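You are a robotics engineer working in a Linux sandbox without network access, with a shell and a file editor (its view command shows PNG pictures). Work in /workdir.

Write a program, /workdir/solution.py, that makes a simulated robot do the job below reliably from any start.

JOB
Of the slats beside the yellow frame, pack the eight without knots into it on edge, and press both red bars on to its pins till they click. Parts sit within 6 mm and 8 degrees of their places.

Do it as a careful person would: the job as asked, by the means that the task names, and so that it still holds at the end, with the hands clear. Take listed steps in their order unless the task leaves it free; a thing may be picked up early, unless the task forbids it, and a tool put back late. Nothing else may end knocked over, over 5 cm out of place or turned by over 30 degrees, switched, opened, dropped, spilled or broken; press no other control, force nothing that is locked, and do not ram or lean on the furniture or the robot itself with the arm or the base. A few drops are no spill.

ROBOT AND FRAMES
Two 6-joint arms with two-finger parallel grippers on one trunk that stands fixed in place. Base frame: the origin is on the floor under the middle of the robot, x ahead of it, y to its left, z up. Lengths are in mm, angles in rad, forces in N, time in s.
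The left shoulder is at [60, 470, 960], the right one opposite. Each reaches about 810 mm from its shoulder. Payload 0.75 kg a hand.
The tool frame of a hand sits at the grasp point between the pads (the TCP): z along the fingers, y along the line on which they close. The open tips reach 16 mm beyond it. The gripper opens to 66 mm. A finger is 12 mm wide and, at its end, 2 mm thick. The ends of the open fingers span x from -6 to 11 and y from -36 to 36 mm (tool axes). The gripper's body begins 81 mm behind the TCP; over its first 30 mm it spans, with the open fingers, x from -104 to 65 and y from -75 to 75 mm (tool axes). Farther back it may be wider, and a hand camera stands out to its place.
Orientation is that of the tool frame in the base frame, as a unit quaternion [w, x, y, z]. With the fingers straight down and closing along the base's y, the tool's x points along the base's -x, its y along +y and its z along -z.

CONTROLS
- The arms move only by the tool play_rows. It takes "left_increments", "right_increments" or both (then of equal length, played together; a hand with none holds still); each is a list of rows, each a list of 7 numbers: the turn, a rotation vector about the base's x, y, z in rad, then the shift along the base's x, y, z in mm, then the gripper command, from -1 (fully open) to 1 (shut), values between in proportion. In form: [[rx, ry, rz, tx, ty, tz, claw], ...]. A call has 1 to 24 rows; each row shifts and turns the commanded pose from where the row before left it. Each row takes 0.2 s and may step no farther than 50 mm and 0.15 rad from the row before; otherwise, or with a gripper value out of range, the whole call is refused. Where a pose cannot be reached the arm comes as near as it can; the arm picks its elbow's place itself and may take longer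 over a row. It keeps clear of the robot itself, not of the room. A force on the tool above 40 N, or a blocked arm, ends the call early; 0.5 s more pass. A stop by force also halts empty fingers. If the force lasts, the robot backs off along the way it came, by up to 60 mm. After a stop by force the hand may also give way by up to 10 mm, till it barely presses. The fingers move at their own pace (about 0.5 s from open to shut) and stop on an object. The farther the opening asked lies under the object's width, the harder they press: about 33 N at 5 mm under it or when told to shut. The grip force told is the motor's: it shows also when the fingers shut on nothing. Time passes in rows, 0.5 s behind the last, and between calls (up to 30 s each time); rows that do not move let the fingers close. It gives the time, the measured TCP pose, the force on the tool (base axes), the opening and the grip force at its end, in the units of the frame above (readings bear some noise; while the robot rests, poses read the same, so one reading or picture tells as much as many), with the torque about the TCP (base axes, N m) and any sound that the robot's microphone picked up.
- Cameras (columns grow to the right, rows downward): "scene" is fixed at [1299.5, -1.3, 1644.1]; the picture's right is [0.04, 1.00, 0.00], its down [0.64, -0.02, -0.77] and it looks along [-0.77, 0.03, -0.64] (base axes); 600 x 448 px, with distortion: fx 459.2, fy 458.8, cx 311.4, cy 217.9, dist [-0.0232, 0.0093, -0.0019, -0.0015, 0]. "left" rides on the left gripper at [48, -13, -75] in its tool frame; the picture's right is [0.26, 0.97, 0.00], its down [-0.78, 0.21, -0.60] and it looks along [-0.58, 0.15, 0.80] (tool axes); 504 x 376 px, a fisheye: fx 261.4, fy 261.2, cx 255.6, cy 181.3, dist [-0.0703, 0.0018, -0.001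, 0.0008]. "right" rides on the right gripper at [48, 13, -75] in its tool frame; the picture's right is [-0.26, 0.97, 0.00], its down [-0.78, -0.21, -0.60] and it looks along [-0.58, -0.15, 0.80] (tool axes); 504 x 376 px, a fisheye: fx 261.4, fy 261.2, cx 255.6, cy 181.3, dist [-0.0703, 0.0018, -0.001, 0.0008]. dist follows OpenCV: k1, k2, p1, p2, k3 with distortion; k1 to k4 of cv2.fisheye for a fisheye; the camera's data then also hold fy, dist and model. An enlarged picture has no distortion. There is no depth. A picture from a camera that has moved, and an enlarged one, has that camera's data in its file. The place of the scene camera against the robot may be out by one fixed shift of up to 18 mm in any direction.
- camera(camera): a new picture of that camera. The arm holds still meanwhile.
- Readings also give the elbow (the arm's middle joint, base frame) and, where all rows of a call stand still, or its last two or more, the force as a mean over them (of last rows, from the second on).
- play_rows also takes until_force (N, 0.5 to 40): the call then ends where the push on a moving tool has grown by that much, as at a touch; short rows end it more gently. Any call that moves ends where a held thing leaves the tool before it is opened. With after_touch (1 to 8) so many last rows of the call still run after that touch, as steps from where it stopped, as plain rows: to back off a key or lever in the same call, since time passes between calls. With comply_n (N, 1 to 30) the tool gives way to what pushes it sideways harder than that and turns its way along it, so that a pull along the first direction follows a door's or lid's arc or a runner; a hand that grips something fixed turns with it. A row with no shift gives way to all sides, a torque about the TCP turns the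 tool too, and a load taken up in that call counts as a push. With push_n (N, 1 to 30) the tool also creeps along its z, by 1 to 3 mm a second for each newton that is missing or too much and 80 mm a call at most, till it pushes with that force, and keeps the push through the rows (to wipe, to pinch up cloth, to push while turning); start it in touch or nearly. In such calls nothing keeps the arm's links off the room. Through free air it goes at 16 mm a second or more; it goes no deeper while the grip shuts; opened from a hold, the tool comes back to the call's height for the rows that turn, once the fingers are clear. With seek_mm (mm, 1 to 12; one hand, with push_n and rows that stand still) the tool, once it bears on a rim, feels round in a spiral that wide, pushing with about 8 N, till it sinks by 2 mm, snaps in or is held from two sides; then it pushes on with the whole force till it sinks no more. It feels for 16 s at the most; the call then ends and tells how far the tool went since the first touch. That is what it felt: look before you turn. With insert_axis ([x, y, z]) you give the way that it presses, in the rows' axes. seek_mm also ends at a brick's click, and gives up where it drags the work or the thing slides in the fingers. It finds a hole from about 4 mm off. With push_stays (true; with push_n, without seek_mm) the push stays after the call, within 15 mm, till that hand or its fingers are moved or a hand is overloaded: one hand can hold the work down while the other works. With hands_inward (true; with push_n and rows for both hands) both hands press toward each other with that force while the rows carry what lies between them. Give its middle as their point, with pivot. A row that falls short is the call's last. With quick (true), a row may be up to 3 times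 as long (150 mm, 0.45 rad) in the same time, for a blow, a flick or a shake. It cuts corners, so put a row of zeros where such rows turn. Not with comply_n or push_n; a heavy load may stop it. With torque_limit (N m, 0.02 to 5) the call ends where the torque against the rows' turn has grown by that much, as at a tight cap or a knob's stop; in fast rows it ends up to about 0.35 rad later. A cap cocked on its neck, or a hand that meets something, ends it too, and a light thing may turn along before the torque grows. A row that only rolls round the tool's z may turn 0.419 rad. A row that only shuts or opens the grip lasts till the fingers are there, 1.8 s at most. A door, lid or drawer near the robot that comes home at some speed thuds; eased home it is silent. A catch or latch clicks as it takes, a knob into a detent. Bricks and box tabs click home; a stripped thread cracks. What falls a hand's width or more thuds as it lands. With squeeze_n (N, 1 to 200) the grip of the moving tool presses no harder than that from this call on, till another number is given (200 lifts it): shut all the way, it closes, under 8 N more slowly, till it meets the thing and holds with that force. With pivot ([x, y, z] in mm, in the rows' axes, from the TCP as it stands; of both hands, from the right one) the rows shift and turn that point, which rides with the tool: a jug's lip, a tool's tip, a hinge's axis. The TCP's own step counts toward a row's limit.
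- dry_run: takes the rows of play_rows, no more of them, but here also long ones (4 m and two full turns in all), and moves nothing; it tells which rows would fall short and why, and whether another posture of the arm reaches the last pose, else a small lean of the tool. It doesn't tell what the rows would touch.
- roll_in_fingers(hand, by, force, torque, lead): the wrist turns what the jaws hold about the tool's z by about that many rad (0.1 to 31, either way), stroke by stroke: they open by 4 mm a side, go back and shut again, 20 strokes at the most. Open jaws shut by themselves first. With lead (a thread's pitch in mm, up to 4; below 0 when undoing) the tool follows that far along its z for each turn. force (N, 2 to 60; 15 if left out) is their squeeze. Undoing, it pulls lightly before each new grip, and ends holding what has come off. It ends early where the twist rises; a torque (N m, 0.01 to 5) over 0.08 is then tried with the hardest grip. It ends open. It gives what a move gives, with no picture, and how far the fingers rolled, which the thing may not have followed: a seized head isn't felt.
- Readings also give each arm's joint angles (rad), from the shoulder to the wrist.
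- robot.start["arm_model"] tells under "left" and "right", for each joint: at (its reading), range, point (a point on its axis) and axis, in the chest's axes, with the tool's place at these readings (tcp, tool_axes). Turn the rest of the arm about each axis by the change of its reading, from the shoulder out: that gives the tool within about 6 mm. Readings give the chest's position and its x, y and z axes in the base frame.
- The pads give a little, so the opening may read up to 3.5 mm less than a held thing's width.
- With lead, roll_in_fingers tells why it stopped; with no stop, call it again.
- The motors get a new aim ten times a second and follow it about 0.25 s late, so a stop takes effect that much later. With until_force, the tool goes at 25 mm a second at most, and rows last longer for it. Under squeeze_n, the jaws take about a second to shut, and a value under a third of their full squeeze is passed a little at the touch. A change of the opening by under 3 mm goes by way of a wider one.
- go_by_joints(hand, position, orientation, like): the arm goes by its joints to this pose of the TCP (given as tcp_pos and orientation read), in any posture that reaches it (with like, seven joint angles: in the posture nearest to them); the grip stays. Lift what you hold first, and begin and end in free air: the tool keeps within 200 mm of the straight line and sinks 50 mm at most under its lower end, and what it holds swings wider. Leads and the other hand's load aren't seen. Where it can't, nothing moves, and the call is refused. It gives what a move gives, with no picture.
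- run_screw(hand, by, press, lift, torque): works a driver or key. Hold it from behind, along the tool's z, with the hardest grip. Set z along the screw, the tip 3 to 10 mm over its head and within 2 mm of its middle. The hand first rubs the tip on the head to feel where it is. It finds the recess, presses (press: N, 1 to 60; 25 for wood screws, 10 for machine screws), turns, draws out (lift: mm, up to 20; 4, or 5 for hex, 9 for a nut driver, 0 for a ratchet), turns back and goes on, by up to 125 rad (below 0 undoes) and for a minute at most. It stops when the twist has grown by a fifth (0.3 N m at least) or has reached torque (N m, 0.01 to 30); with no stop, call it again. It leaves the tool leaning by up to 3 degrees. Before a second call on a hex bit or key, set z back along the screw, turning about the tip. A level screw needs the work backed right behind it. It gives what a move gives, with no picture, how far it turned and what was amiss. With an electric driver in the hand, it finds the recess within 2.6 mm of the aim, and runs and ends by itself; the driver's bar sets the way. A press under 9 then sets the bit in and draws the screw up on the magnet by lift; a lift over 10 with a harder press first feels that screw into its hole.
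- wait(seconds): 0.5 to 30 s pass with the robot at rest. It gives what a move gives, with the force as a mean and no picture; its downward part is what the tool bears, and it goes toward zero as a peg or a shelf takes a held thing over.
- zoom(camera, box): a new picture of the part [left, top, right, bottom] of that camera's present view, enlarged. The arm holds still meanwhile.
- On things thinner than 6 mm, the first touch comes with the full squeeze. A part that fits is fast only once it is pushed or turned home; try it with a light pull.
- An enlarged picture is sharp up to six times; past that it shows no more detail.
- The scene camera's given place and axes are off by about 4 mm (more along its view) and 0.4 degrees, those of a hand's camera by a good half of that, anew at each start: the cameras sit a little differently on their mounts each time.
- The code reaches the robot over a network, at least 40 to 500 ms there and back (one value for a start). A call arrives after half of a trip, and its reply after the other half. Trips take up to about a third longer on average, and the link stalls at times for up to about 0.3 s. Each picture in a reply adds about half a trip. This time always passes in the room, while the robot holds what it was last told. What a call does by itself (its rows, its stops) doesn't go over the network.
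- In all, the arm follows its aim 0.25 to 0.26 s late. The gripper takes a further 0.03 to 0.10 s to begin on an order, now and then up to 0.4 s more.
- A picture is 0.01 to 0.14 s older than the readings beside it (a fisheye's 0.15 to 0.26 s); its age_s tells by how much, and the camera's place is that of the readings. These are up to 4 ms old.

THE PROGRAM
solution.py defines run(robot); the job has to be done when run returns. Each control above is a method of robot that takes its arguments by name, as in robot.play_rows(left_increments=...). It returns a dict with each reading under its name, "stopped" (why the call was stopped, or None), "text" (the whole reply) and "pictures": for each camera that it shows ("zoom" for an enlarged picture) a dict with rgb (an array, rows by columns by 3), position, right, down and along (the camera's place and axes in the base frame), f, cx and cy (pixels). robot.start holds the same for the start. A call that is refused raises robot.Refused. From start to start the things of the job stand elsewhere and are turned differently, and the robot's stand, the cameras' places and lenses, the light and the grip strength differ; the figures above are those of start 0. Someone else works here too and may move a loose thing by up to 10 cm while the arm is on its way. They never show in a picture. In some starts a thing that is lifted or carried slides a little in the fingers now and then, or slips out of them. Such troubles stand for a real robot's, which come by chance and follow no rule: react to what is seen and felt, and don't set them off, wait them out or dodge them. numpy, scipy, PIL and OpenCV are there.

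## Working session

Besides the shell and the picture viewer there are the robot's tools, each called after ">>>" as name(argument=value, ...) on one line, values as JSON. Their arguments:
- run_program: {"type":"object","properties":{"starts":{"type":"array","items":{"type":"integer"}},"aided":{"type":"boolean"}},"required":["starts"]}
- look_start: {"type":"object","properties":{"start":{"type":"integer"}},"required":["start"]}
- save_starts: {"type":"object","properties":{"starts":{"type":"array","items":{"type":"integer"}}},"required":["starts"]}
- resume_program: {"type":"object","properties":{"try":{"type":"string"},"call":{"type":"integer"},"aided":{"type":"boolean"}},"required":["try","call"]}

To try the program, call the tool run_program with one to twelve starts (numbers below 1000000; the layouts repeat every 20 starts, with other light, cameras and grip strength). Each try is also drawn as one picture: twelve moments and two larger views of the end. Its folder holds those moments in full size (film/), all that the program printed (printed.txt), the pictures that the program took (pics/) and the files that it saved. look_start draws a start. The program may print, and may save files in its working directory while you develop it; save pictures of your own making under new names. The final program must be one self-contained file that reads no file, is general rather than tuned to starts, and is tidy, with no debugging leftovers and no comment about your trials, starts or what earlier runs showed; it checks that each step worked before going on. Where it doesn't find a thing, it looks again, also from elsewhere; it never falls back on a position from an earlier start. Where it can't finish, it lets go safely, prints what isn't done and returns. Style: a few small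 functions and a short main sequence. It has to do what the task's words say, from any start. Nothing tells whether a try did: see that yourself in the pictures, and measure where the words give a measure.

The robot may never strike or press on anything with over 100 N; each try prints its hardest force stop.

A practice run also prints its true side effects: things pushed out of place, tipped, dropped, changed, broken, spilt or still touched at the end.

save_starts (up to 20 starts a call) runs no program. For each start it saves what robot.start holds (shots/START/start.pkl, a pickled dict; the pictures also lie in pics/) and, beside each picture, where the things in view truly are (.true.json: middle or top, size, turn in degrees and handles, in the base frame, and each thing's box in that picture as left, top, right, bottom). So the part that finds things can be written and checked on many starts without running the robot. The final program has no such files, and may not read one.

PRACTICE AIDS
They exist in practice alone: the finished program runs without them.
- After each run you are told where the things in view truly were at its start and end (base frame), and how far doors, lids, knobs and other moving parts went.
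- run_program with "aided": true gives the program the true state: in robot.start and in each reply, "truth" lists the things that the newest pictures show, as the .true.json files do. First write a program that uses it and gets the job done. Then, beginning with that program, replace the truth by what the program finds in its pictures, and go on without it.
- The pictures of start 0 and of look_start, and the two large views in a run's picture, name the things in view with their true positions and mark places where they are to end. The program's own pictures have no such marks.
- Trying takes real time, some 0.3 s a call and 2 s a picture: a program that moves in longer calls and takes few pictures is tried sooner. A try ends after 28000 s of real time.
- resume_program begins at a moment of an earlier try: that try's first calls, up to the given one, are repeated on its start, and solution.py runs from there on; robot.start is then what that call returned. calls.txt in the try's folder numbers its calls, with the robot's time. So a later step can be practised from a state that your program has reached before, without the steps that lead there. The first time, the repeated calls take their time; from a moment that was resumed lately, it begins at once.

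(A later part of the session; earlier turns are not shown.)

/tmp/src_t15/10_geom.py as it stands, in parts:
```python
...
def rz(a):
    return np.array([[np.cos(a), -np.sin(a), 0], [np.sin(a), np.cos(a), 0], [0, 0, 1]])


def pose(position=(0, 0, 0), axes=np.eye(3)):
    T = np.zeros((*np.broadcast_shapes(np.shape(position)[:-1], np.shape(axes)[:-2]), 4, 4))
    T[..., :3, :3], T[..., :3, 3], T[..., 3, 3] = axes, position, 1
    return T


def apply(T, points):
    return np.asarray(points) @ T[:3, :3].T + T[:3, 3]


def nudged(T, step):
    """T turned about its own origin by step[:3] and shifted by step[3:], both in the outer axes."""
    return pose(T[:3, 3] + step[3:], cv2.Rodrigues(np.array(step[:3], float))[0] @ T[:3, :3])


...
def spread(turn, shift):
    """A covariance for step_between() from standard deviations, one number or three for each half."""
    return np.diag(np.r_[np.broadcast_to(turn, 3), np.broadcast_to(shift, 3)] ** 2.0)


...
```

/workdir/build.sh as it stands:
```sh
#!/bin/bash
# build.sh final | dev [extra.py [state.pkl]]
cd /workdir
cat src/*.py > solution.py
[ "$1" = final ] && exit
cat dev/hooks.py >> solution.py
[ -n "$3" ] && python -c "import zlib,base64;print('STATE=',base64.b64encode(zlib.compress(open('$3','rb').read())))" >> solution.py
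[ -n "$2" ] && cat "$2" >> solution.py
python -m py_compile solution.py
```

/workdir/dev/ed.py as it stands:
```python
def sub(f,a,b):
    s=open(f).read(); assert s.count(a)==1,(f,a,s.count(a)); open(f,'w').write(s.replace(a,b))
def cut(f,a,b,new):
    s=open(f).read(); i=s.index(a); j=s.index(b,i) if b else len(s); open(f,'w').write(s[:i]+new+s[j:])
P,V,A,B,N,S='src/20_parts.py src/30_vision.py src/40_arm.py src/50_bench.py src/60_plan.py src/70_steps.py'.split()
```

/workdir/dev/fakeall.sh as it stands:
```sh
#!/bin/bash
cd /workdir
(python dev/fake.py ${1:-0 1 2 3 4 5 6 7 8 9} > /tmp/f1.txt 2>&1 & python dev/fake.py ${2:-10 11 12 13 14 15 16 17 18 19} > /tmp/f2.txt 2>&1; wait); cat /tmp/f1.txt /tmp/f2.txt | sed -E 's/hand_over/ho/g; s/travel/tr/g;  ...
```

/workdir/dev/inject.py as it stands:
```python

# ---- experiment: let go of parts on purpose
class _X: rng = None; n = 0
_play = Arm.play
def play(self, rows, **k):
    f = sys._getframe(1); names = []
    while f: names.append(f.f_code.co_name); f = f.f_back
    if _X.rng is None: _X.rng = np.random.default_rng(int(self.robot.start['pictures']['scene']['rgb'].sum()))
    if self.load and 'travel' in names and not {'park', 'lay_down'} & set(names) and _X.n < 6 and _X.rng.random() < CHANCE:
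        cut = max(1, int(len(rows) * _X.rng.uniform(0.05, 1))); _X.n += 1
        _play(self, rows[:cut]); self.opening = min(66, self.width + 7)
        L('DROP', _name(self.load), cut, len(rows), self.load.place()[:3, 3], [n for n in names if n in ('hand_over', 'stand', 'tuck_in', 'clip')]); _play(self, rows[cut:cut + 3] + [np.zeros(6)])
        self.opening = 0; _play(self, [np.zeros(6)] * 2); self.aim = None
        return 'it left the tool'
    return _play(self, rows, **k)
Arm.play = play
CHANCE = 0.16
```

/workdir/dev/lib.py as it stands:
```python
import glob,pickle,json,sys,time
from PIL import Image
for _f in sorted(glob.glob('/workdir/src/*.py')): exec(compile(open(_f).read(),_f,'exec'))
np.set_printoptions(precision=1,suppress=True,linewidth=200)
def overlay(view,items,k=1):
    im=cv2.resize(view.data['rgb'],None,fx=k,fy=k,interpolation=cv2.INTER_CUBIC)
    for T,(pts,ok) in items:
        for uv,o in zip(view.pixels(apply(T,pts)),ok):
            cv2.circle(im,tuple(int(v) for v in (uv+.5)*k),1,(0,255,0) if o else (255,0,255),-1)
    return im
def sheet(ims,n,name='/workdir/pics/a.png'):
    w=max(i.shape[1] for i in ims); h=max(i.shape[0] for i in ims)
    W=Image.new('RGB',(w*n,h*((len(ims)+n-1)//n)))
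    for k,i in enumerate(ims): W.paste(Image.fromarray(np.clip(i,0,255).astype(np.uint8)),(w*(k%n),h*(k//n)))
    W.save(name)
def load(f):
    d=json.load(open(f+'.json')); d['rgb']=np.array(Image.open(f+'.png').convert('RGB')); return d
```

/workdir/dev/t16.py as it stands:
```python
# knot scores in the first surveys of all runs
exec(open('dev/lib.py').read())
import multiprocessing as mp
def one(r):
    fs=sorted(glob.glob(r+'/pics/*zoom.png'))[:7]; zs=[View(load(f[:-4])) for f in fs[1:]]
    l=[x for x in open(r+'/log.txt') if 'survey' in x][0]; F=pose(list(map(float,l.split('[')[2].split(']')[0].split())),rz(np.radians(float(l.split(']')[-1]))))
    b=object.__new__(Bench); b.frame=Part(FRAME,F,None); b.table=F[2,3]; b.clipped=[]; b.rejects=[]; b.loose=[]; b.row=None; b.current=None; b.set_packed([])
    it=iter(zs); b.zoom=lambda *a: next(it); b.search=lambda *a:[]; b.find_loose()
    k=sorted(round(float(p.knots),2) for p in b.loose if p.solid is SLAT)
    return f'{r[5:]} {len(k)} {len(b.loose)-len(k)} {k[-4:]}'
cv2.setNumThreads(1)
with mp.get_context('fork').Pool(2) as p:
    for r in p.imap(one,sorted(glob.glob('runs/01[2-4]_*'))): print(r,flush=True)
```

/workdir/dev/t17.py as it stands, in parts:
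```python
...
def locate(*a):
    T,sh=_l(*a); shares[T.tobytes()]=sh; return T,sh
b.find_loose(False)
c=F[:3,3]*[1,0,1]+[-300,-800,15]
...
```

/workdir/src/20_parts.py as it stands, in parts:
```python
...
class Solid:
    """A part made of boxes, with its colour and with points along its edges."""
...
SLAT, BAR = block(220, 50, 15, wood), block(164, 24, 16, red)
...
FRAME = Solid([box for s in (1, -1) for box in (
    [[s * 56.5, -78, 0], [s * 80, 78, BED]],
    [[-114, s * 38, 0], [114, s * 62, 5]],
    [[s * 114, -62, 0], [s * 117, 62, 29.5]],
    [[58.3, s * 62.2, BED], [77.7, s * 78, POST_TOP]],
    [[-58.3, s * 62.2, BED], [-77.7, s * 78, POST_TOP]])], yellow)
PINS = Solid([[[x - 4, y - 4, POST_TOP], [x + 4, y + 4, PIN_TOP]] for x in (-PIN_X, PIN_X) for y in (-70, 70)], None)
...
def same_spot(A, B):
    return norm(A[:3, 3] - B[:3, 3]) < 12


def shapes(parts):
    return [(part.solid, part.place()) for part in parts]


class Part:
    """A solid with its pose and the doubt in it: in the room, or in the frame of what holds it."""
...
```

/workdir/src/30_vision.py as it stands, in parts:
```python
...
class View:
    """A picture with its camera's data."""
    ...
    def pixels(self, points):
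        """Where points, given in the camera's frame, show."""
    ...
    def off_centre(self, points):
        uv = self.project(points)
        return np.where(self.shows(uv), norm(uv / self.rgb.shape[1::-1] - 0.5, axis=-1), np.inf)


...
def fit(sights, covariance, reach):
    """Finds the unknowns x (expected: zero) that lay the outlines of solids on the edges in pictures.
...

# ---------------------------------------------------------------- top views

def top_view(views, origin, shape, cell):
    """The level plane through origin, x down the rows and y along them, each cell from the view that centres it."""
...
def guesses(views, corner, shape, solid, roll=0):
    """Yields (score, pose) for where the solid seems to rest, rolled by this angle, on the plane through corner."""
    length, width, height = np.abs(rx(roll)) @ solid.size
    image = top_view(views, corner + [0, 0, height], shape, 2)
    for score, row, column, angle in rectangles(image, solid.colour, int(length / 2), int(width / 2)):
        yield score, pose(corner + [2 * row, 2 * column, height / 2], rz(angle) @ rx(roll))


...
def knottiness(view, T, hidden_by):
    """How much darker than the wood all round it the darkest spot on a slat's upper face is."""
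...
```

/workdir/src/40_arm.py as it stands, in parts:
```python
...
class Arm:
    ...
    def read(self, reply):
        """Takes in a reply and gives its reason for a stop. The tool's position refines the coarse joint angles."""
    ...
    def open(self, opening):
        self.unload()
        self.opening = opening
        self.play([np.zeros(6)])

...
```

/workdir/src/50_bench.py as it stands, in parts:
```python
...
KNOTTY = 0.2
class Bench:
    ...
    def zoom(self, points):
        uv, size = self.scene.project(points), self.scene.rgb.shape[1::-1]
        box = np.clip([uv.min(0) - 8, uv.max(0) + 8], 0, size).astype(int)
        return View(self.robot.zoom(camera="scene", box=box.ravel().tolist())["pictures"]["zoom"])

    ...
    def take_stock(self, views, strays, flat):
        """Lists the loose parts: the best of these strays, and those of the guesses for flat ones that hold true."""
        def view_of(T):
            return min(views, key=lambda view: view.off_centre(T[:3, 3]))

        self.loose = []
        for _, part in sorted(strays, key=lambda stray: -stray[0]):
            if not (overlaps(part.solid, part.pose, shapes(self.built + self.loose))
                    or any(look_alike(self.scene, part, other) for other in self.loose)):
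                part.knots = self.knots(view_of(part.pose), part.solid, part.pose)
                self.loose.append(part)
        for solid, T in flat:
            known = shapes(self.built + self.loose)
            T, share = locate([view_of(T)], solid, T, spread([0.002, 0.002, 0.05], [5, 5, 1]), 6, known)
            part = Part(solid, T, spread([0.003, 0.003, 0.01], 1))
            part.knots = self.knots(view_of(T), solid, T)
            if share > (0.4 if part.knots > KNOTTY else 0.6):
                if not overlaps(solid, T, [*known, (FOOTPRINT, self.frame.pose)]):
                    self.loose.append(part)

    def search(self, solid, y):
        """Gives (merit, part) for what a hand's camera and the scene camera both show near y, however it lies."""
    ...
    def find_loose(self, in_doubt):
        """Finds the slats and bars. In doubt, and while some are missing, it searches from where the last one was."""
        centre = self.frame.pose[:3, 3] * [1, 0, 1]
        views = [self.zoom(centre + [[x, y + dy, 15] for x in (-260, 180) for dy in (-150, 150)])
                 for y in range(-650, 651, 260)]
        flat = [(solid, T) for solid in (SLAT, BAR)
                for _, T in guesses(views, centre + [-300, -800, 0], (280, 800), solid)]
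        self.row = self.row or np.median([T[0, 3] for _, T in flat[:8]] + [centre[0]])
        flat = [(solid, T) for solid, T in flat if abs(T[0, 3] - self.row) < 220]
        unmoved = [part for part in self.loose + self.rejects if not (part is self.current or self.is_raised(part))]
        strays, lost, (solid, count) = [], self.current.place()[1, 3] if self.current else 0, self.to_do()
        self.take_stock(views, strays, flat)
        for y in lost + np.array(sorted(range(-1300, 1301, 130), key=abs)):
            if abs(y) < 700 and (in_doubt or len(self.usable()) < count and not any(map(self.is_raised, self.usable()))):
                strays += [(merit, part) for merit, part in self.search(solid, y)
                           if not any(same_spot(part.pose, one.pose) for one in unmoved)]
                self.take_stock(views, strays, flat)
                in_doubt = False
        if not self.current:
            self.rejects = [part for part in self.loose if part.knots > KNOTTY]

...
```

View /tmp/a.png

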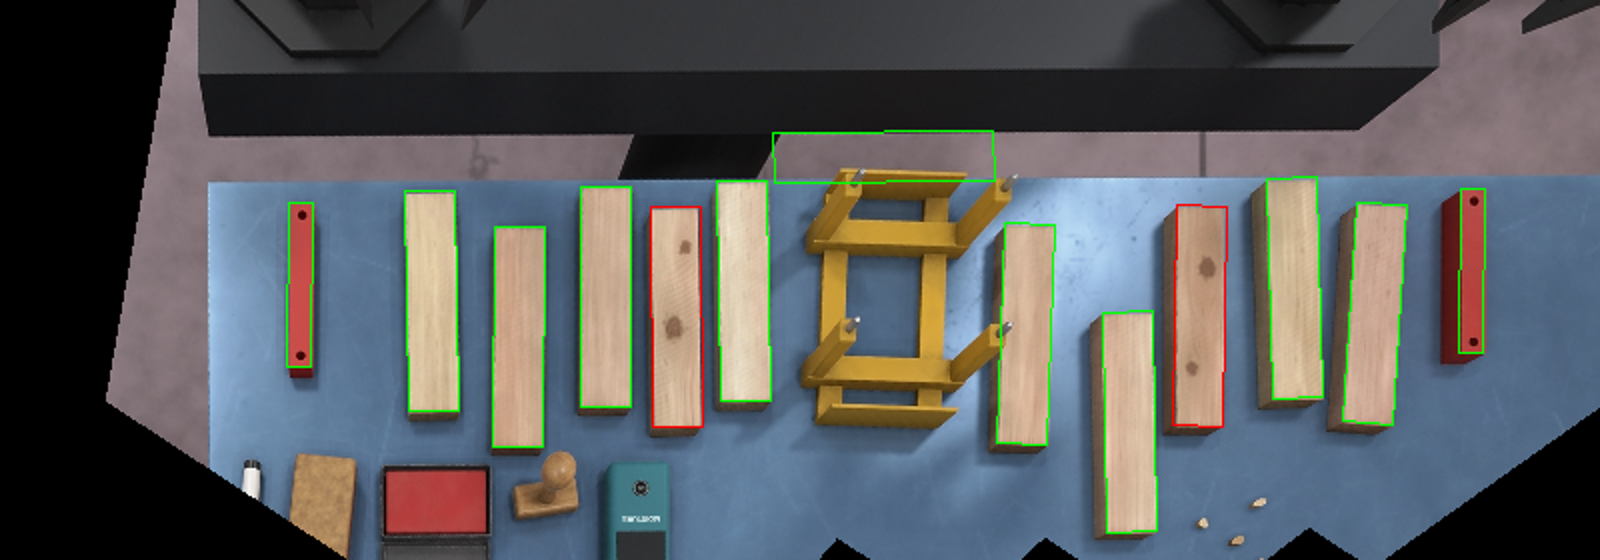

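```bash
cd /workdir && python - <<'EOF'
s=open('dev/t16.py').read()
s=s.replace("b.find_loose()","b.find_loose(False)").replace("import multiprocessing as mp","import multiprocessing as mp\n_l=locate; shares={}\ndef locate(*a):\n    T,sh=_l(*a); shares[T.tobytes()]=sh; return T,sh")
s=s.replace("{k[-4:]}'","{k[-4:]} '+' '.join(f\"{'s' if p.solid is SLAT else 'b'}{shares[p.pose.tobytes()]:.2f}@{p.pose[0,3]-b.row:.0f},{p.pose[1,3]:.0f}\" for p in b.loose if p.knots<KNOTTY and shares[p.pose.tobytes()]<.82)")
open('dev/t16.py','w').write(s)
EOF
python dev/t16.py
```

```text
012_start1 10 2 [0.05, 0.06, 0.35, 0.39] s0.75@-15,-196
012_start10 10 2 [0.07, 0.07, 0.37, 0.41] 
012_start11 10 2 [0.06, 0.07, 0.35, 0.43] 
012_start12 10 2 [0.06, 0.07, 0.37, 0.41] s0.72@-17,-494
012_start3 10 2 [0.06, 0.09, 0.37, 0.42] 
012_start4 10 2 [0.06, 0.07, 0.35, 0.42] s0.79@-1,543 s0.72@-28,-308
012_start7 10 2 [0.06, 0.07, 0.35, 0.4] 
012_start8 10 2 [0.06, 0.06, 0.34, 0.38] b0.78@-21,-509
013_start0 10 2 [0.06, 0.07, 0.36, 0.41] s0.82@-15,553
013_start10 10 2 [0.07, 0.07, 0.37, 0.41] 
013_start11 10 2 [0.06, 0.07, 0.35, 0.43] 
013_start12 10 2 [0.06, 0.06, 0.37, 0.41] s0.72@-17,-494
013_start2 10 2 [0.06, 0.06, 0.34, 0.38] 
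013_start6 10 2 [0.06, 0.07, 0.35, 0.41] 
013_start7 10 2 [0.06, 0.07, 0.35, 0.4] 
013_start9 10 2 [0.06, 0.06, 0.35, 0.4] 
014_start21 10 2 [0.06, 0.06, 0.36, 0.41] s0.64@-12,-213
014_start23 10 2 [0.06, 0.1, 0.35, 0.41] 
014_start24 10 2 [0.06, 0.06, 0.33, 0.4] 
014_start25 10 2 [0.07, 0.07, 0.36, 0.38] 
014_start28 10 2 [0.06, 0.06, 0.34, 0.42] s0.70@-14,-65
014_start33 10 2 [0.06, 0.07, 0.35, 0.38] s0.67@9,-472
014_start34 10 2 [0.06, 0.07, 0.36, 0.4] s0.70@-16,-291
014_start36 10 2 [0.06, 0.08, 0.36, 0.42] 
014_start37 10 2 [0.07, 0.07, 0.36, 0.41] s0.69@-19,-341
014_start39 10 2 [0.06, 0.07, 0.36, 0.41] s0.77@-18,549 s0.72@-1,-395
```

```bash
cd /workdir && cat > dev/t18.py <<'EOF'
exec(open('dev/lib.py').read())
ims=[]
for r,y in ('014_start21',-213),('014_start33',-472),('014_start37',-341),('014_start28',-65):
    r='runs/'+r; fs=sorted(glob.glob(r+'/pics/*zoom.png'))[:7]; zs=[View(load(f[:-4])) for f in fs[1:]]
    l=[x for x in open(r+'/log.txt') if 'survey' in x][0]; F=pose(list(map(float,l.split('[')[2].split(']')[0].split())),rz(np.radians(float(l.split(']')[-1]))))
    c=F[:3,3]*[1,0,1]; T=min((T for _,T in guesses(zs,c+[-300,-800,0],(280,800),SLAT)),key=lambda T:abs(T[1,3]-y)+.1*abs(T[0,3]-c[0]))
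    v=min(zs,key=lambda v:v.off_centre(T[:3,3])); pl=lambda x:inv(v.pose)@nudged(T,x)
    x,_,f=fit([(v,SLAT,pl,[])],spread([.002,.002,.05],[5,5,1]),6); im=overlay(v,[(pl(x),f[0])],2)
    uv=(v.pixels(apply(pl(x),SLAT.corners))*2).astype(int); a=np.maximum(uv.min(0)-25,0); b=uv.max(0)+25; ims.append(im[a[1]:b[1],a[0]:b[0]])
sheet(ims,4,'/tmp/a.png')
EOF
python dev/t18.py
```

```text
(no output)
```

View /tmp/a.png

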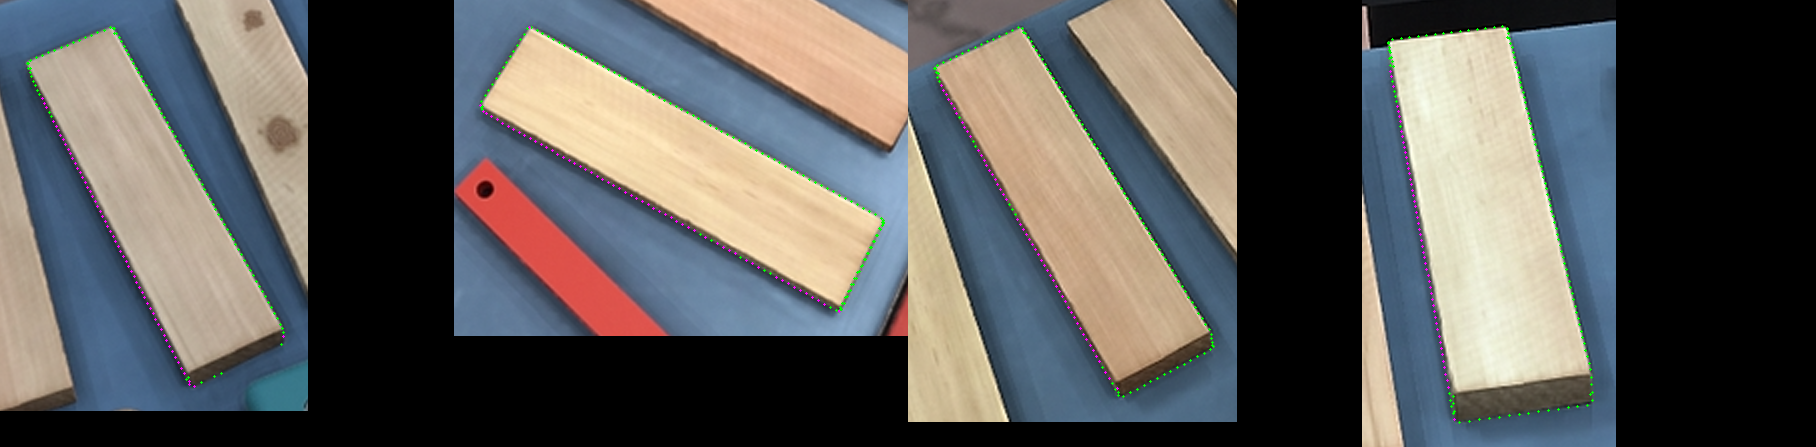

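```bash
cd /workdir && cp src/50_bench.py /tmp/50_before_lid.py && python - <<'EOF'
exec(open('dev/ed.py').read())
sub(B,"""            known = shapes(self.built + self.loose)
            T, share = locate([view_of(T)], solid, T,""","""            known, top = shapes(self.built + self.loose), Solid([solid.boxes[0] * [[1, 1, -0.98], [1, 1, 1]]], solid.colour)
            T, share = locate([view_of(T)], top, T,""")
sub(B,"if abs(T[0, 3] - self.row) < 220]","if -120 < T[0, 3] - self.row < 220]")
s=open('dev/t16.py').read().replace("if p.knots<KNOTTY and shares[p.pose.tobytes()]<.82","if shares[p.pose.tobytes()]<.9").replace("'s' if p.solid is SLAT","'k' if p.knots>KNOTTY else 's' if p.solid is SLAT")
open('dev/t16.py','w').write(s)
EOF
python dev/t16.py
```

```text
012_start1 10 2 [0.05, 0.06, 0.35, 0.39] k0.69@-28,-120 k0.62@-25,403
012_start10 10 2 [0.07, 0.07, 0.36, 0.42] k0.51@-8,402 k0.57@-5,-119
012_start11 10 2 [0.06, 0.06, 0.35, 0.43] k0.65@-1,299
012_start12 10 2 [0.06, 0.06, 0.36, 0.42] k0.53@-2,-234 k0.64@2,289
012_start3 10 2 [0.06, 0.09, 0.36, 0.43] k0.64@-11,331 k0.54@-9,-188
012_start4 10 2 [0.06, 0.07, 0.35, 0.42] k0.60@-7,-140 k0.49@-3,380
012_start7 10 3 [0.06, 0.07, 0.35, 0.4] k0.60@-0,397 k0.71@-4,-128 b0.60@-4,-475
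012_start8 10 3 [0.06, 0.06, 0.35, 0.39] k0.59@15,-134 k0.67@19,387 b0.89@-14,630
013_start0 10 2 [0.06, 0.07, 0.36, 0.41] k0.77@2,389 k0.57@-3,-129
013_start10 10 2 [0.07, 0.07, 0.36, 0.42] k0.51@-8,402 k0.57@-5,-119
013_start11 10 2 [0.06, 0.06, 0.35, 0.44] k0.65@-1,299
013_start12 10 2 [0.06, 0.06, 0.36, 0.41] k0.52@-2,-234 k0.63@2,289
013_start2 10 2 [0.06, 0.06, 0.34, 0.4] k0.65@-1,385 k0.59@-0,-137
013_start6 10 2 [0.06, 0.07, 0.35, 0.42] k0.60@-3,391
013_start7 10 3 [0.06, 0.07, 0.35, 0.4] k0.60@-0,397 k0.71@-4,-128 b0.60@-4,-475
013_start9 10 2 [0.06, 0.06, 0.35, 0.4] k0.57@-8,387
014_start21 10 2 [0.06, 0.06, 0.37, 0.42] k0.58@-25,-135 k0.58@-24,388
014_start23 10 2 [0.06, 0.1, 0.36, 0.41] k0.59@-13,-175 k0.74@-12,350
014_start24 10 2 [0.06, 0.06, 0.33, 0.41] k0.69@-3,381 k0.58@-4,-138
014_start25 10 3 [0.06, 0.07, 0.36, 0.4] k0.72@-2,393 k0.59@-2,-130 b0.85@-34,621
014_start28 9 2 [0.06, 0.06, 0.34, 0.42] k0.54@9,391 k0.41@12,-134
014_start33 10 2 [0.06, 0.07, 0.35, 0.37] k0.60@-5,-223 k0.74@-4,302
014_start34 10 2 [0.06, 0.07, 0.36, 0.41] k0.70@-14,405 k0.61@-17,-119
014_start36 10 2 [0.06, 0.08, 0.37, 0.43] k0.72@-2,-277
014_start37 10 2 [0.06, 0.07, 0.37, 0.41] k0.65@7,334
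014_start39 10 2 [0.06, 0.07, 0.36, 0.39] k0.60@2,-151 k0.67@7,369
```

```bash
cd /workdir && cat > dev/t19.py <<'EOF'
exec(open('dev/lib.py').read())
import multiprocessing as mp
def one(r):
    fs=sorted(glob.glob(r+'/pics/*zoom.png')); fs=fs[6:13] if r>'runs/015' else fs[:7]; zs=[View(load(f[:-4])) for f in fs[1:]]
    l=[x for x in open(r+'/log.txt') if 'survey' in x][0]; F=pose(list(map(float,l.split('[')[2].split(']')[0].split())),rz(np.radians(float(l.split(']')[-1]))))
    c=F[:3,3]*[1,0,1]; out=[]
    flat=[(s,sc,T) for s in (SLAT,BAR) for sc,T in guesses(zs,c+[-300,-800,0],(280,800),s)]; row=np.median([T[0,3] for _,_,T in flat[:8]]+[c[0]])
    for i,(s,sc,T) in enumerate(flat):
        v=min(zs,key=lambda v:v.off_centre(T[:3,3])); top=Solid([s.boxes[0]*[[1,1,-.98],[1,1,1]]],s.colour); C=spread([.002,.002,.05],[5,5,1])
        T1,a=locate([v],top,T,C,6,[(FRAME,F)]); T2,b=locate([v],s,T,C,6,[(FRAME,F)]); k=knottiness(v,T1,[(FRAME,F),(PINS,F)]) if s is SLAT else 0
        if k<KNOTTY and a+b>1 and (a<.9 or b<.6) and -120<T[0,3]-row<220: out.append(f"{'s' if s is SLAT else 'b'}{sc:.0f}:{a:.2f}/{b:.2f}@{T[0,3]-row:.0f},{T[1,3]:.0f}")
    return r[5:]+' '+' '.join(out)
cv2.setNumThreads(1)
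with mp.get_context('fork').Pool(2) as p:
    for r in p.imap(one,sorted(glob.glob('runs/01[2-48]_*'))): print(r,flush=True)
EOF
python dev/t19.py
```

```text
012_start1 
012_start10 
012_start11 
012_start12 
012_start3 
012_start4 
012_start7 
012_start8 b35:0.89/0.44@-14,632
013_start0 
013_start10 
013_start11 
013_start12 
013_start2 b27:0.69/0.45@-10,606
013_start6 
013_start7 
013_start9 
014_start21 
014_start23 
014_start24 
014_start25 b34:0.86/0.44@-34,622
014_start28 s38:0.58/0.98@0,-374
014_start33 
014_start34 
014_start36 
014_start37 
014_start39 s6:0.49/0.51@8,-646
018_start48 
```

```bash
cd /workdir && python - <<'EOF'
exec(open('dev/ed.py').read())
sub(V,'''

# ---------------------------------------------------------------- top views''','''

def locate_flat(view, solid, T, hidden_by):
    """The pose of a part that lies flat near T, and the mean share found of its outline and that of its upper face."""
    face = Solid([solid.boxes[0] * [[1, 1, -0.98], [1, 1, 1]]], solid.colour)
    fits = [locate([view], shape, T, spread([0.002, 0.002, 0.05], [5, 5, 1]), 6, hidden_by) for shape in (solid, face)]
    return max(fits, key=lambda one: one[1])[0], np.mean([share for _, share in fits])


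# ---------------------------------------------------------------- top views''')
cut(B,"            known, top = shapes(","            part = Part(solid, T, spread([0.003",'''            known = shapes(self.built + self.loose)
            T, share = locate_flat(view_of(T), solid, T, known)
''')
sub(B,"if share > (0.4 if part.knots > KNOTTY else 0.6):","if share > (0.4 if part.knots > KNOTTY else 0.72):")
sub(B,'''                strays += [(merit, part) for merit, part in self.search(solid, y)
                           if not any(same_spot(part.pose, one.pose) for one in unmoved)]
''','''                strays += [(merit, next((one for one in unmoved if same_spot(one.pose, part.pose)), part))
                           for merit, part in self.search(solid, y)]
''')
s=open('dev/t16.py').read().replace("_l=locate;","_l=locate_flat;").replace("def locate(","def locate_flat(").replace("<.9)","<(.5 if p.knots>KNOTTY else .8))")
open('dev/t16.py','w').write(s)
EOF
python dev/t16.py | awk '{ if ($2!=10 || $3!=2 || NF>7) print; else n++ } END {print n" others fine"}'; ./build.sh dev dev/inject.py
```

```text
014_start28 10 2 [0.06, 0.06, 0.34, 0.42] s0.78@-2,-376 k0.42@12,-133
25 others fine
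```

```bash
cd /workdir && rm -rf /tmp/src_019 && cp -r src /tmp/src_019; (nohup dev/fakeall.sh > /tmp/fakeall.txt 2>&1 &)
```

```text
(no output)
```

>>> run_program(starts=[51,59,57,56,53,54,55,58], aided=true)

```text
start 51: the program ran to its end; ended at 1237 s after 465 calls; force stops 0; side effects: none; picture: runs/019_start51/film.png
truly, at the start (base frame, mm): pack frame middle [558.0, -13.0, 840.0], turned -90.0 degrees; clean short slat middle [590.0, 135.0, 807.0], turned -1.0 degrees; clean short slat middle [627.0, 218.0, 807.0], turned 2.0 degrees; clean short slat middle [576.0, 358.0, 807.0], turned 1.0 degrees; clean short slat middle [535.0, 449.0, 807.0], turned -1.0 degrees; clean short slat middle [596.0, -150.0, 807.0], turned 3.0 degrees; clean short slat middle [548.0, -317.0, 807.0], turned 4.0 degrees; clean short slat middle [547.0, -395.0, 807.0], turned -3.0 degrees; clean short slat middle [536.0, -471.0, 807.0], turned 0.0 degrees; keeper bar middle [506.0, 541.0, 808.0], turned -7.0 degrees; keeper bar middle [510.0, -601.0, 808.0], turned 66.0 degrees; knotty short slat middle [553.0, 292.0, 807.0], turned 0.0 degrees; knotty short slat middle [553.0, -230.0, 807.0], turned 1.0 degrees
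truly, at the end (base frame, mm): pack frame middle [558.0, -13.0, 840.0], turned -90.0 degrees; clean short slat middle [593.0, 137.0, 807.0], turned -3.0 degrees; clean short slat middle [627.0, 218.0, 807.0], turned 2.0 degrees; clean short slat middle [576.0, 358.0, 807.0], turned 1.0 degrees; clean short slat middle [535.0, 449.0, 807.0], turned -1.0 degrees; clean short slat middle [561.0, -184.0, 825.0], turned -1.0 degrees; clean short slat middle [548.0, -317.0, 807.0], turned 4.0 degrees; clean short slat middle [547.0, -395.0, 807.0], turned -3.0 degrees; clean short slat middle [536.0, -471.0, 807.0], turned 0.0 degrees; keeper bar middle [506.0, 541.0, 808.0], turned -7.0 degrees; keeper bar middle [510.0, -601.0, 808.0], turned 66.0 degrees; knotty short slat middle [553.0, 292.0, 807.0], turned 0.0 degrees; knotty short slat middle [553.0, -230.0, 807.0], turned 1.0 degrees
truly, parts that move: meter on key slides from 0 (shut) to 2 (open) mm: -0 at the start, -0 to -0 on the way, -0 at the end
a part slipped out of the right hand
the right arm does not reach
a part slipped out of the left hand
a part slipped out of the left hand
the right arm does not reach
the right arm does not reach
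the right arm does not reach
Not done: only 0 of 8 slats are packed and 0 of 2 bars are on.

start 59: the program ran to its end; ended at 2787 s after 1138 calls; force stops 0; side effects: none; picture: runs/019_start59/film.png
truly, at the start (base frame, mm): pack frame middle [517.0, 90.0, 840.0], turned -91.0 degrees; clean short slat middle [490.0, 220.0, 807.0], turned -5.0 degrees; clean short slat middle [586.0, 315.0, 807.0], turned -3.0 degrees; clean short slat middle [484.0, 474.0, 807.0], turned -5.0 degrees; clean short slat middle [477.0, 571.0, 807.0], turned 1.0 degrees; clean short slat middle [490.0, -47.0, 807.0], turned 1.0 degrees; clean short slat middle [486.0, -222.0, 807.0], turned -1.0 degrees; clean short slat middle [500.0, -297.0, 807.0], turned 3.0 degrees; clean short slat middle [502.0, -376.0, 807.0], turned 0.0 degrees; keeper bar middle [526.0, 644.0, 808.0], turned -169.0 degrees; keeper bar middle [524.0, -469.0, 808.0], turned -30.0 degrees; knotty short slat middle [503.0, -130.0, 807.0], turned 1.0 degrees; knotty short slat middle [503.0, 392.0, 807.0], turned 0.0 degrees; meter on key middle [678.0, -170.0, 825.0], slid to -0.0 (shut 0.0, open 2.0); rubber stamp middle [680.0, -260.0, 839.0], turned -82.0 degrees; moisture meter middle [710.0, -170.0, 813.0], turned -90.0 degrees
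truly, at the end (base frame, mm): pack frame middle [469.0, 183.0, 840.0], turned -90.0 degrees; clean short slat middle [471.0, 128.0, 841.0], turned -180.0 degrees; clean short slat middle [469.0, 143.0, 841.0], turned -180.0 degrees; clean short slat middle [469.0, 158.0, 841.0], turned 0.0 degrees; clean short slat middle [469.0, 173.0, 841.0], turned 0.0 degrees; clean short slat middle [467.0, 234.0, 841.0], turned 0.0 degrees; clean short slat middle [467.0, 188.0, 841.0], turned 0.0 degrees; clean short slat middle [470.0, 203.0, 841.0], turned 0.0 degrees; clean short slat middle [469.0, 218.0, 841.0], turned 0.0 degrees; keeper bar middle [537.0, 183.0, 875.0], turned 90.0 degrees; keeper bar middle [401.0, 183.0, 875.0], turned 90.0 degrees; knotty short slat middle [503.0, 392.0, 807.0], turned 0.0 degrees; knotty short slat middle [503.0, -132.0, 807.0], turned 2.0 degrees; rubber stamp middle [680.0, -260.0, 839.0], turned -82.0 degrees; ink pad middle [720.0, -370.0, 808.0], turned -90.0 degrees; wood crumb middle [704.0, 406.0, 802.0], turned 63.0 degrees
truly, parts that move: meter on key slides from 0 (shut) to 2 (open) mm: -0 at the start, -0 to -0 on the way, -0 at the end
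a part slipped out of the left hand
a part slipped out of the left hand
a part slipped out of the right hand
a part slipped out of the right hand
the left hand shut to 0 mm, not 15
a part slipped out of the right hand
a part is not where it was expected
a part slipped out of the left hand

start 57: the program ran to its end; ended at 3682 s after 1121 calls; force stops 0; side effects: none; picture: runs/019_start57/film.png
truly, at the start (base frame, mm): pack frame middle [514.0, 26.0, 840.0], turned 88.0 degrees; clean short slat middle [447.0, 183.0, 807.0], turned 0.0 degrees; clean short slat middle [414.0, 273.0, 807.0], turned 1.0 degrees; clean short slat middle [394.0, 410.0, 807.0], turned 0.0 degrees; clean short slat middle [404.0, 495.0, 807.0], turned -1.0 degrees; clean short slat middle [385.0, -104.0, 807.0], turned 4.0 degrees; clean short slat middle [385.0, -256.0, 807.0], turned 3.0 degrees; clean short slat middle [377.0, -334.0, 807.0], turned 0.0 degrees; clean short slat middle [387.0, -421.0, 807.0], turned -8.0 degrees; keeper bar middle [362.0, 584.0, 808.0], turned -14.0 degrees; keeper bar middle [375.0, -549.0, 808.0], turned -139.0 degrees; knotty short slat middle [403.0, -180.0, 807.0], turned 1.0 degrees; meter on key middle [578.0, -220.0, 825.0], slid to -0.0 (shut 0.0, open 2.0); knotty short slat middle [403.0, 342.0, 807.0], turned 0.0 degrees; rubber stamp middle [580.0, -310.0, 839.0], turned -82.0 degrees; moisture meter middle [610.0, -220.0, 813.0], turned -90.0 degrees
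truly, at the end (base frame, mm): pack frame middle [432.0, 138.0, 840.0], turned 92.0 degrees; clean short slat middle [434.0, 99.0, 841.0], turned -178.0 degrees; clean short slat middle [434.0, 84.0, 841.0], turned 2.0 degrees; clean short slat middle [434.0, 114.0, 841.0], turned 2.0 degrees; clean short slat middle [433.0, 144.0, 841.0], turned -178.0 degrees; clean short slat middle [431.0, 129.0, 841.0], turned 2.0 degrees; clean short slat middle [396.0, -238.0, 807.0], turned 2.0 degrees; clean short slat middle [377.0, -334.0, 807.0], turned 0.0 degrees; clean short slat middle [387.0, -421.0, 807.0], turned -8.0 degrees; keeper bar middle [362.0, 584.0, 808.0], turned -14.0 degrees; keeper bar middle [375.0, -549.0, 808.0], turned -139.0 degrees; knotty short slat middle [403.0, 342.0, 807.0], turned 0.0 degrees; rubber stamp middle [580.0, -310.0, 839.0], turned -82.0 degrees; knotty short slat middle [403.0, -179.0, 807.0], turned 1.0 degrees; wood crumb middle [584.0, 411.0, 802.0], turned -68.0 degrees; ink pad middle [620.0, -420.0, 808.0], turned -90.0 degrees
truly, parts that move: meter on key slides from 0 (shut) to 2 (open) mm: -0 at the start, -0 to -0 on the way, -0 at the end
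a part is not where it was expected
a part slipped out of the right hand
a part slipped out of the right hand
a part slipped out of the left hand
a part slipped out of the right hand
a part slipped out of the left hand
a part slipped out of the right hand
a part is not where it was expected
the right hand shut to 0 mm, not 50
the left hand shut to 0 mm, not 50
a part is not where it was expected
a part is not where it was expected
a part is not where it was expected
Not done: only 5 of 8 slats are packed and 0 of 2 bars are on.

start 56: the program ran to its end; ended at 2315 s after 1041 calls; force stops 0; side effects: none; picture: runs/019_start56/film.png
truly, at the start (base frame, mm): pack frame middle [546.0, -60.0, 840.0], turned -96.0 degrees; clean short slat middle [584.0, 78.0, 807.0], turned -2.0 degrees; clean short slat middle [535.0, 173.0, 807.0], turned -2.0 degrees; clean short slat middle [488.0, 336.0, 807.0], turned 0.0 degrees; clean short slat middle [518.0, 418.0, 807.0], turned 1.0 degrees; clean short slat middle [486.0, -211.0, 807.0], turned -1.0 degrees; clean short slat middle [479.0, -356.0, 807.0], turned 0.0 degrees; clean short slat middle [486.0, -431.0, 807.0], turned 1.0 degrees; clean short slat middle [502.0, -507.0, 807.0], turned -4.0 degrees; keeper bar middle [501.0, 490.0, 808.0], turned 2.0 degrees; keeper bar middle [500.0, -627.0, 808.0], turned 50.0 degrees; knotty short slat middle [503.0, -280.0, 807.0], turned 1.0 degrees
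truly, at the end (base frame, mm): pack frame middle [481.0, -131.0, 840.0], turned -99.0 degrees; clean short slat middle [486.0, -107.0, 841.0], turned -9.0 degrees; clean short slat middle [481.0, -137.0, 841.0], turned -9.0 degrees; clean short slat middle [476.0, -166.0, 841.0], turned -9.0 degrees; clean short slat middle [474.0, -182.0, 841.0], turned -9.0 degrees; clean short slat middle [490.0, -77.0, 841.0], turned 171.0 degrees; clean short slat middle [488.0, -92.0, 841.0], turned 171.0 degrees; clean short slat middle [483.0, -122.0, 841.0], turned -9.0 degrees; clean short slat middle [480.0, -152.0, 841.0], turned -9.0 degrees; keeper bar middle [414.0, -121.0, 875.0], turned 82.0 degrees; keeper bar middle [549.0, -141.0, 875.0], turned 81.0 degrees; knotty short slat middle [503.0, -280.0, 807.0], turned 1.0 degrees; knotty short slat middle [503.0, 242.0, 807.0], turned 0.0 degrees; rubber stamp middle [680.0, -410.0, 839.0], turned -82.0 degrees; meter on key middle [678.0, -320.0, 825.0], slid to -0.0 (shut 0.0, open 2.0); wood crumb middle [684.0, 312.0, 802.0], turned -68.0 degrees
truly, parts that move: meter on key slides from 0 (shut) to 2 (open) mm: -0 at the start, -0 to -0 on the way, -0 at the end; gauge plunger slides from 0 (shut) to 40 (open) mm: -0 at the start, -0 to -0 on the way, -0 at the end
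a part slipped out of the right hand
a part is not where it was expected
a part slipped out of the left hand
a part slipped out of the left hand
a part slipped out of the right hand
a part slipped out of the right hand
a part is not where it was expected
a part is not where it was expected

start 53: the program ran to its end; ended at 2380 s after 1065 calls; force stops 0; side effects: none; picture: runs/019_start53/film.png
truly, at the start (base frame, mm): pack frame middle [543.0, 0.0, 840.0], turned -89.0 degrees; clean short slat middle [486.0, 124.0, 807.0], turned -1.0 degrees; clean short slat middle [521.0, 212.0, 807.0], turned 5.0 degrees; clean short slat middle [497.0, 375.0, 807.0], turned -3.0 degrees; clean short slat middle [490.0, 461.0, 807.0], turned 2.0 degrees; clean short slat middle [496.0, -144.0, 807.0], turned -8.0 degrees; clean short slat middle [520.0, -314.0, 807.0], turned -1.0 degrees; clean short slat middle [507.0, -389.0, 807.0], turned -4.0 degrees; clean short slat middle [517.0, -480.0, 807.0], turned -2.0 degrees; keeper bar middle [460.0, 572.0, 808.0], turned 21.0 degrees; keeper bar middle [499.0, -558.0, 808.0], turned 164.0 degrees; knotty short slat middle [503.0, -230.0, 807.0], turned 1.0 degrees; knotty short slat middle [503.0, 292.0, 807.0], turned 0.0 degrees; meter on key middle [678.0, -270.0, 825.0], slid to -0.0 (shut 0.0, open 2.0); rubber stamp middle [680.0, -360.0, 839.0], turned -82.0 degrees; moisture meter middle [710.0, -270.0, 813.0], turned -90.0 degrees
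truly, at the end (base frame, mm): pack frame middle [496.0, -92.0, 840.0], turned -88.0 degrees; clean short slat middle [495.0, -68.0, 841.0], turned 2.0 degrees; clean short slat middle [497.0, -98.0, 841.0], turned 2.0 degrees; clean short slat middle [496.0, -128.0, 841.0], turned 2.0 degrees; clean short slat middle [498.0, -143.0, 841.0], turned 2.0 degrees; clean short slat middle [495.0, -38.0, 841.0], turned -178.0 degrees; clean short slat middle [495.0, -53.0, 841.0], turned 2.0 degrees; clean short slat middle [496.0, -83.0, 841.0], turned -178.0 degrees; clean short slat middle [498.0, -113.0, 841.0], turned 2.0 degrees; keeper bar middle [428.0, -94.0, 875.0], turned 92.0 degrees; keeper bar middle [564.0, -90.0, 875.0], turned 92.0 degrees; knotty short slat middle [503.0, 292.0, 807.0], turned 0.0 degrees; knotty short slat middle [503.0, -230.0, 807.0], turned 1.0 degrees; rubber stamp middle [680.0, -360.0, 839.0], turned -82.0 degrees; meter on key middle [678.0, -270.0, 825.0], slid to -0.0 (shut 0.0, open 2.0); ink pad middle [720.0, -470.0, 808.0], turned -90.0 degrees
truly, parts that move: meter on key slides from 0 (shut) to 2 (open) mm: -0 at the start, -0 to -0 on the way, -0 at the end
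a part slipped out of the left hand
a part slipped out of the right hand
a part slipped out of the left hand
a part slipped out of the left hand
a part slipped out of the left hand
a part slipped out of the right hand
a part is not where it was expected

start 54: the program ran to its end; ended at 2542 s after 1108 calls; force stops 0; side effects: none; picture: runs/019_start54/film.png
truly, at the start (base frame, mm): pack frame middle [553.0, 90.0, 840.0], turned -92.0 degrees; clean short slat middle [590.0, 228.0, 807.0], turned -8.0 degrees; clean short slat middle [516.0, 320.0, 807.0], turned -2.0 degrees; clean short slat middle [518.0, 478.0, 807.0], turned 0.0 degrees; clean short slat middle [524.0, 549.0, 807.0], turned -2.0 degrees; clean short slat middle [490.0, -55.0, 807.0], turned -3.0 degrees; clean short slat middle [509.0, -214.0, 807.0], turned -6.0 degrees; clean short slat middle [504.0, -301.0, 807.0], turned -3.0 degrees; clean short slat middle [514.0, -377.0, 807.0], turned 0.0 degrees; keeper bar middle [458.0, 650.0, 808.0], turned -13.0 degrees; keeper bar middle [501.0, -518.0, 808.0], turned 147.0 degrees; knotty short slat middle [503.0, -130.0, 807.0], turned 1.0 degrees; rubber stamp middle [680.0, -260.0, 839.0], turned -82.0 degrees; knotty short slat middle [503.0, 392.0, 807.0], turned 0.0 degrees
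truly, at the end (base frame, mm): pack frame middle [506.0, 161.0, 840.0], turned -85.0 degrees; clean short slat middle [514.0, 107.0, 841.0], turned -175.0 degrees; clean short slat middle [513.0, 122.0, 841.0], turned -175.0 degrees; clean short slat middle [510.0, 152.0, 841.0], turned 5.0 degrees; clean short slat middle [507.0, 167.0, 841.0], turned -174.0 degrees; clean short slat middle [511.0, 137.0, 841.0], turned 5.0 degrees; clean short slat middle [506.0, 182.0, 841.0], turned 6.0 degrees; clean short slat middle [503.0, 197.0, 841.0], turned 6.0 degrees; clean short slat middle [502.0, 215.0, 841.0], turned 6.0 degrees; keeper bar middle [574.0, 168.0, 875.0], turned -85.0 degrees; keeper bar middle [439.0, 155.0, 875.0], turned -85.0 degrees; knotty short slat middle [503.0, 392.0, 807.0], turned 0.0 degrees; knotty short slat middle [504.0, -132.0, 807.0], turned 1.0 degrees; wood crumb middle [684.0, 462.0, 802.0], turned -68.0 degrees; rubber stamp middle [680.0, -260.0, 839.0], turned -82.0 degrees; ink pad middle [720.0, -370.0, 808.0], turned -90.0 degrees
truly, parts that move: meter on key slides from 0 (shut) to 2 (open) mm: -0 at the start, -0 to -0 on the way, -0 at the end
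a part slipped out of the right hand
a part slipped out of the right hand
a part slipped out of the right hand
a part slipped out of the left hand
a part slipped out of the right hand
a part slipped out of the left hand
a part is not where it was expected
a part is not where it was expected

start 55: the program ran to its end; ended at 2337 s after 684 calls; force stops 0; side effects: none; picture: runs/019_start55/film.png
truly, at the start (base frame, mm): pack frame middle [447.0, 38.0, 840.0], turned -88.0 degrees; clean short slat middle [490.0, 180.0, 807.0], turned -6.0 degrees; clean short slat middle [512.0, 265.0, 807.0], turned 4.0 degrees; clean short slat middle [487.0, 429.0, 807.0], turned -4.0 degrees; clean short slat middle [471.0, 515.0, 807.0], turned 3.0 degrees; clean short slat middle [474.0, -106.0, 807.0], turned 4.0 degrees; clean short slat middle [430.0, -266.0, 807.0], turned -5.0 degrees; clean short slat middle [427.0, -346.0, 807.0], turned -1.0 degrees; clean short slat middle [454.0, -433.0, 807.0], turned -5.0 degrees; keeper bar middle [451.0, 611.0, 808.0], turned 8.0 degrees; keeper bar middle [435.0, -546.0, 808.0], turned 28.0 degrees; knotty short slat middle [453.0, -180.0, 807.0], turned 1.0 degrees; knotty short slat middle [453.0, 342.0, 807.0], turned 0.0 degrees; meter on key middle [628.0, -220.0, 825.0], slid to -0.0 (shut 0.0, open 2.0); rubber stamp middle [630.0, -310.0, 839.0], turned -82.0 degrees
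truly, at the end (base frame, mm): pack frame middle [447.0, 38.0, 840.0], turned -88.0 degrees; clean short slat middle [450.0, -2.0, 841.0], turned -178.0 degrees; clean short slat middle [449.0, 14.0, 841.0], turned 2.0 degrees; clean short slat middle [487.0, 429.0, 807.0], turned -4.0 degrees; clean short slat middle [471.0, 515.0, 807.0], turned 3.0 degrees; clean short slat middle [451.0, -17.0, 841.0], turned -178.0 degrees; clean short slat middle [453.0, -215.0, 807.0], turned 7.0 degrees; clean short slat middle [427.0, -346.0, 807.0], turned -1.0 degrees; clean short slat middle [454.0, -433.0, 807.0], turned -5.0 degrees; keeper bar middle [451.0, 611.0, 808.0], turned 8.0 degrees; keeper bar middle [435.0, -546.0, 808.0], turned 28.0 degrees; knotty short slat middle [453.0, 342.0, 807.0], turned 0.0 degrees; knotty short slat middle [452.0, -166.0, 807.0], turned 7.0 degrees; rubber stamp middle [630.0, -310.0, 839.0], turned -82.0 degrees; wood crumb middle [634.0, 412.0, 802.0], turned -68.0 degrees; ink pad middle [670.0, -420.0, 808.0], turned -90.0 degrees
truly, parts that move: meter on key slides from 0 (shut) to 2 (open) mm: -0 at the start, -0 to -0 on the way, -0 at the end
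a part slipped out of the right hand
a part is not where it was expected
a part slipped out of the right hand
a part slipped out of the right hand
a part is not where it was expected
the right hand shut to 0 mm, not 50
a part is not where it was expected
a part is not where it was expected
a part is not where it was expected
Not done: only 3 of 8 slats are packed and 0 of 2 bars are on.

start 58: the program ran to its end; ended at 1931 s after 831 calls; force stops 0; side effects: none; picture: runs/019_start58/film.png
truly, at the start (base frame, mm): pack frame middle [448.0, 99.0, 840.0], turned -89.0 degrees; clean short slat middle [503.0, 237.0, 807.0], turned 1.0 degrees; clean short slat middle [551.0, 316.0, 807.0], turned 176.0 degrees; clean short slat middle [431.0, 474.0, 807.0], turned 2.0 degrees; clean short slat middle [447.0, 548.0, 807.0], turned -1.0 degrees; clean short slat middle [510.0, -41.0, 807.0], turned -10.0 degrees; clean short slat middle [443.0, -202.0, 807.0], turned -3.0 degrees; clean short slat middle [433.0, -305.0, 807.0], turned 3.0 degrees; clean short slat middle [437.0, -419.0, 807.0], turned 5.0 degrees; keeper bar middle [517.0, 681.0, 808.0], turned -171.0 degrees; keeper bar middle [404.0, -534.0, 808.0], turned 25.0 degrees; knotty short slat middle [453.0, -130.0, 807.0], turned 1.0 degrees; meter on key middle [628.0, -170.0, 825.0], slid to -0.0 (shut 0.0, open 2.0); rubber stamp middle [630.0, -260.0, 839.0], turned -82.0 degrees; moisture meter middle [660.0, -170.0, 813.0], turned -90.0 degrees; knotty short slat middle [454.0, 392.0, 807.0], turned 0.0 degrees
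truly, at the end (base frame, mm): pack frame middle [448.0, 99.0, 840.0], turned -89.0 degrees; clean short slat middle [450.0, 45.0, 841.0], turned 1.0 degrees; clean short slat middle [449.0, 75.0, 841.0], turned 1.0 degrees; clean short slat middle [449.0, 105.0, 841.0], turned 1.0 degrees; clean short slat middle [450.0, 120.0, 841.0], turned 1.0 degrees; clean short slat middle [450.0, 60.0, 841.0], turned -179.0 degrees; clean short slat middle [447.0, 90.0, 841.0], turned 1.0 degrees; clean short slat middle [449.0, 135.0, 841.0], turned 1.0 degrees; clean short slat middle [446.0, 152.0, 841.0], turned 1.0 degrees; keeper bar middle [516.0, 101.0, 875.0], turned 91.0 degrees; keeper bar middle [380.0, 98.0, 875.0], turned -89.0 degrees; knotty short slat middle [454.0, 392.0, 807.0], turned 0.0 degrees; knotty short slat middle [453.0, -130.0, 807.0], turned 1.0 degrees; wood crumb middle [634.0, 461.0, 802.0], turned -68.0 degrees; rubber stamp middle [630.0, -260.0, 839.0], turned -82.0 degrees; ink pad middle [670.0, -370.0, 808.0], turned -90.0 degrees
truly, parts that move: meter on key slides from 0 (shut) to 2 (open) mm: -0 at the start, -0 to -0 on the way, -0 at the end
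a part slipped out of the right hand
a part slipped out of the right hand
a part slipped out of the right hand
```

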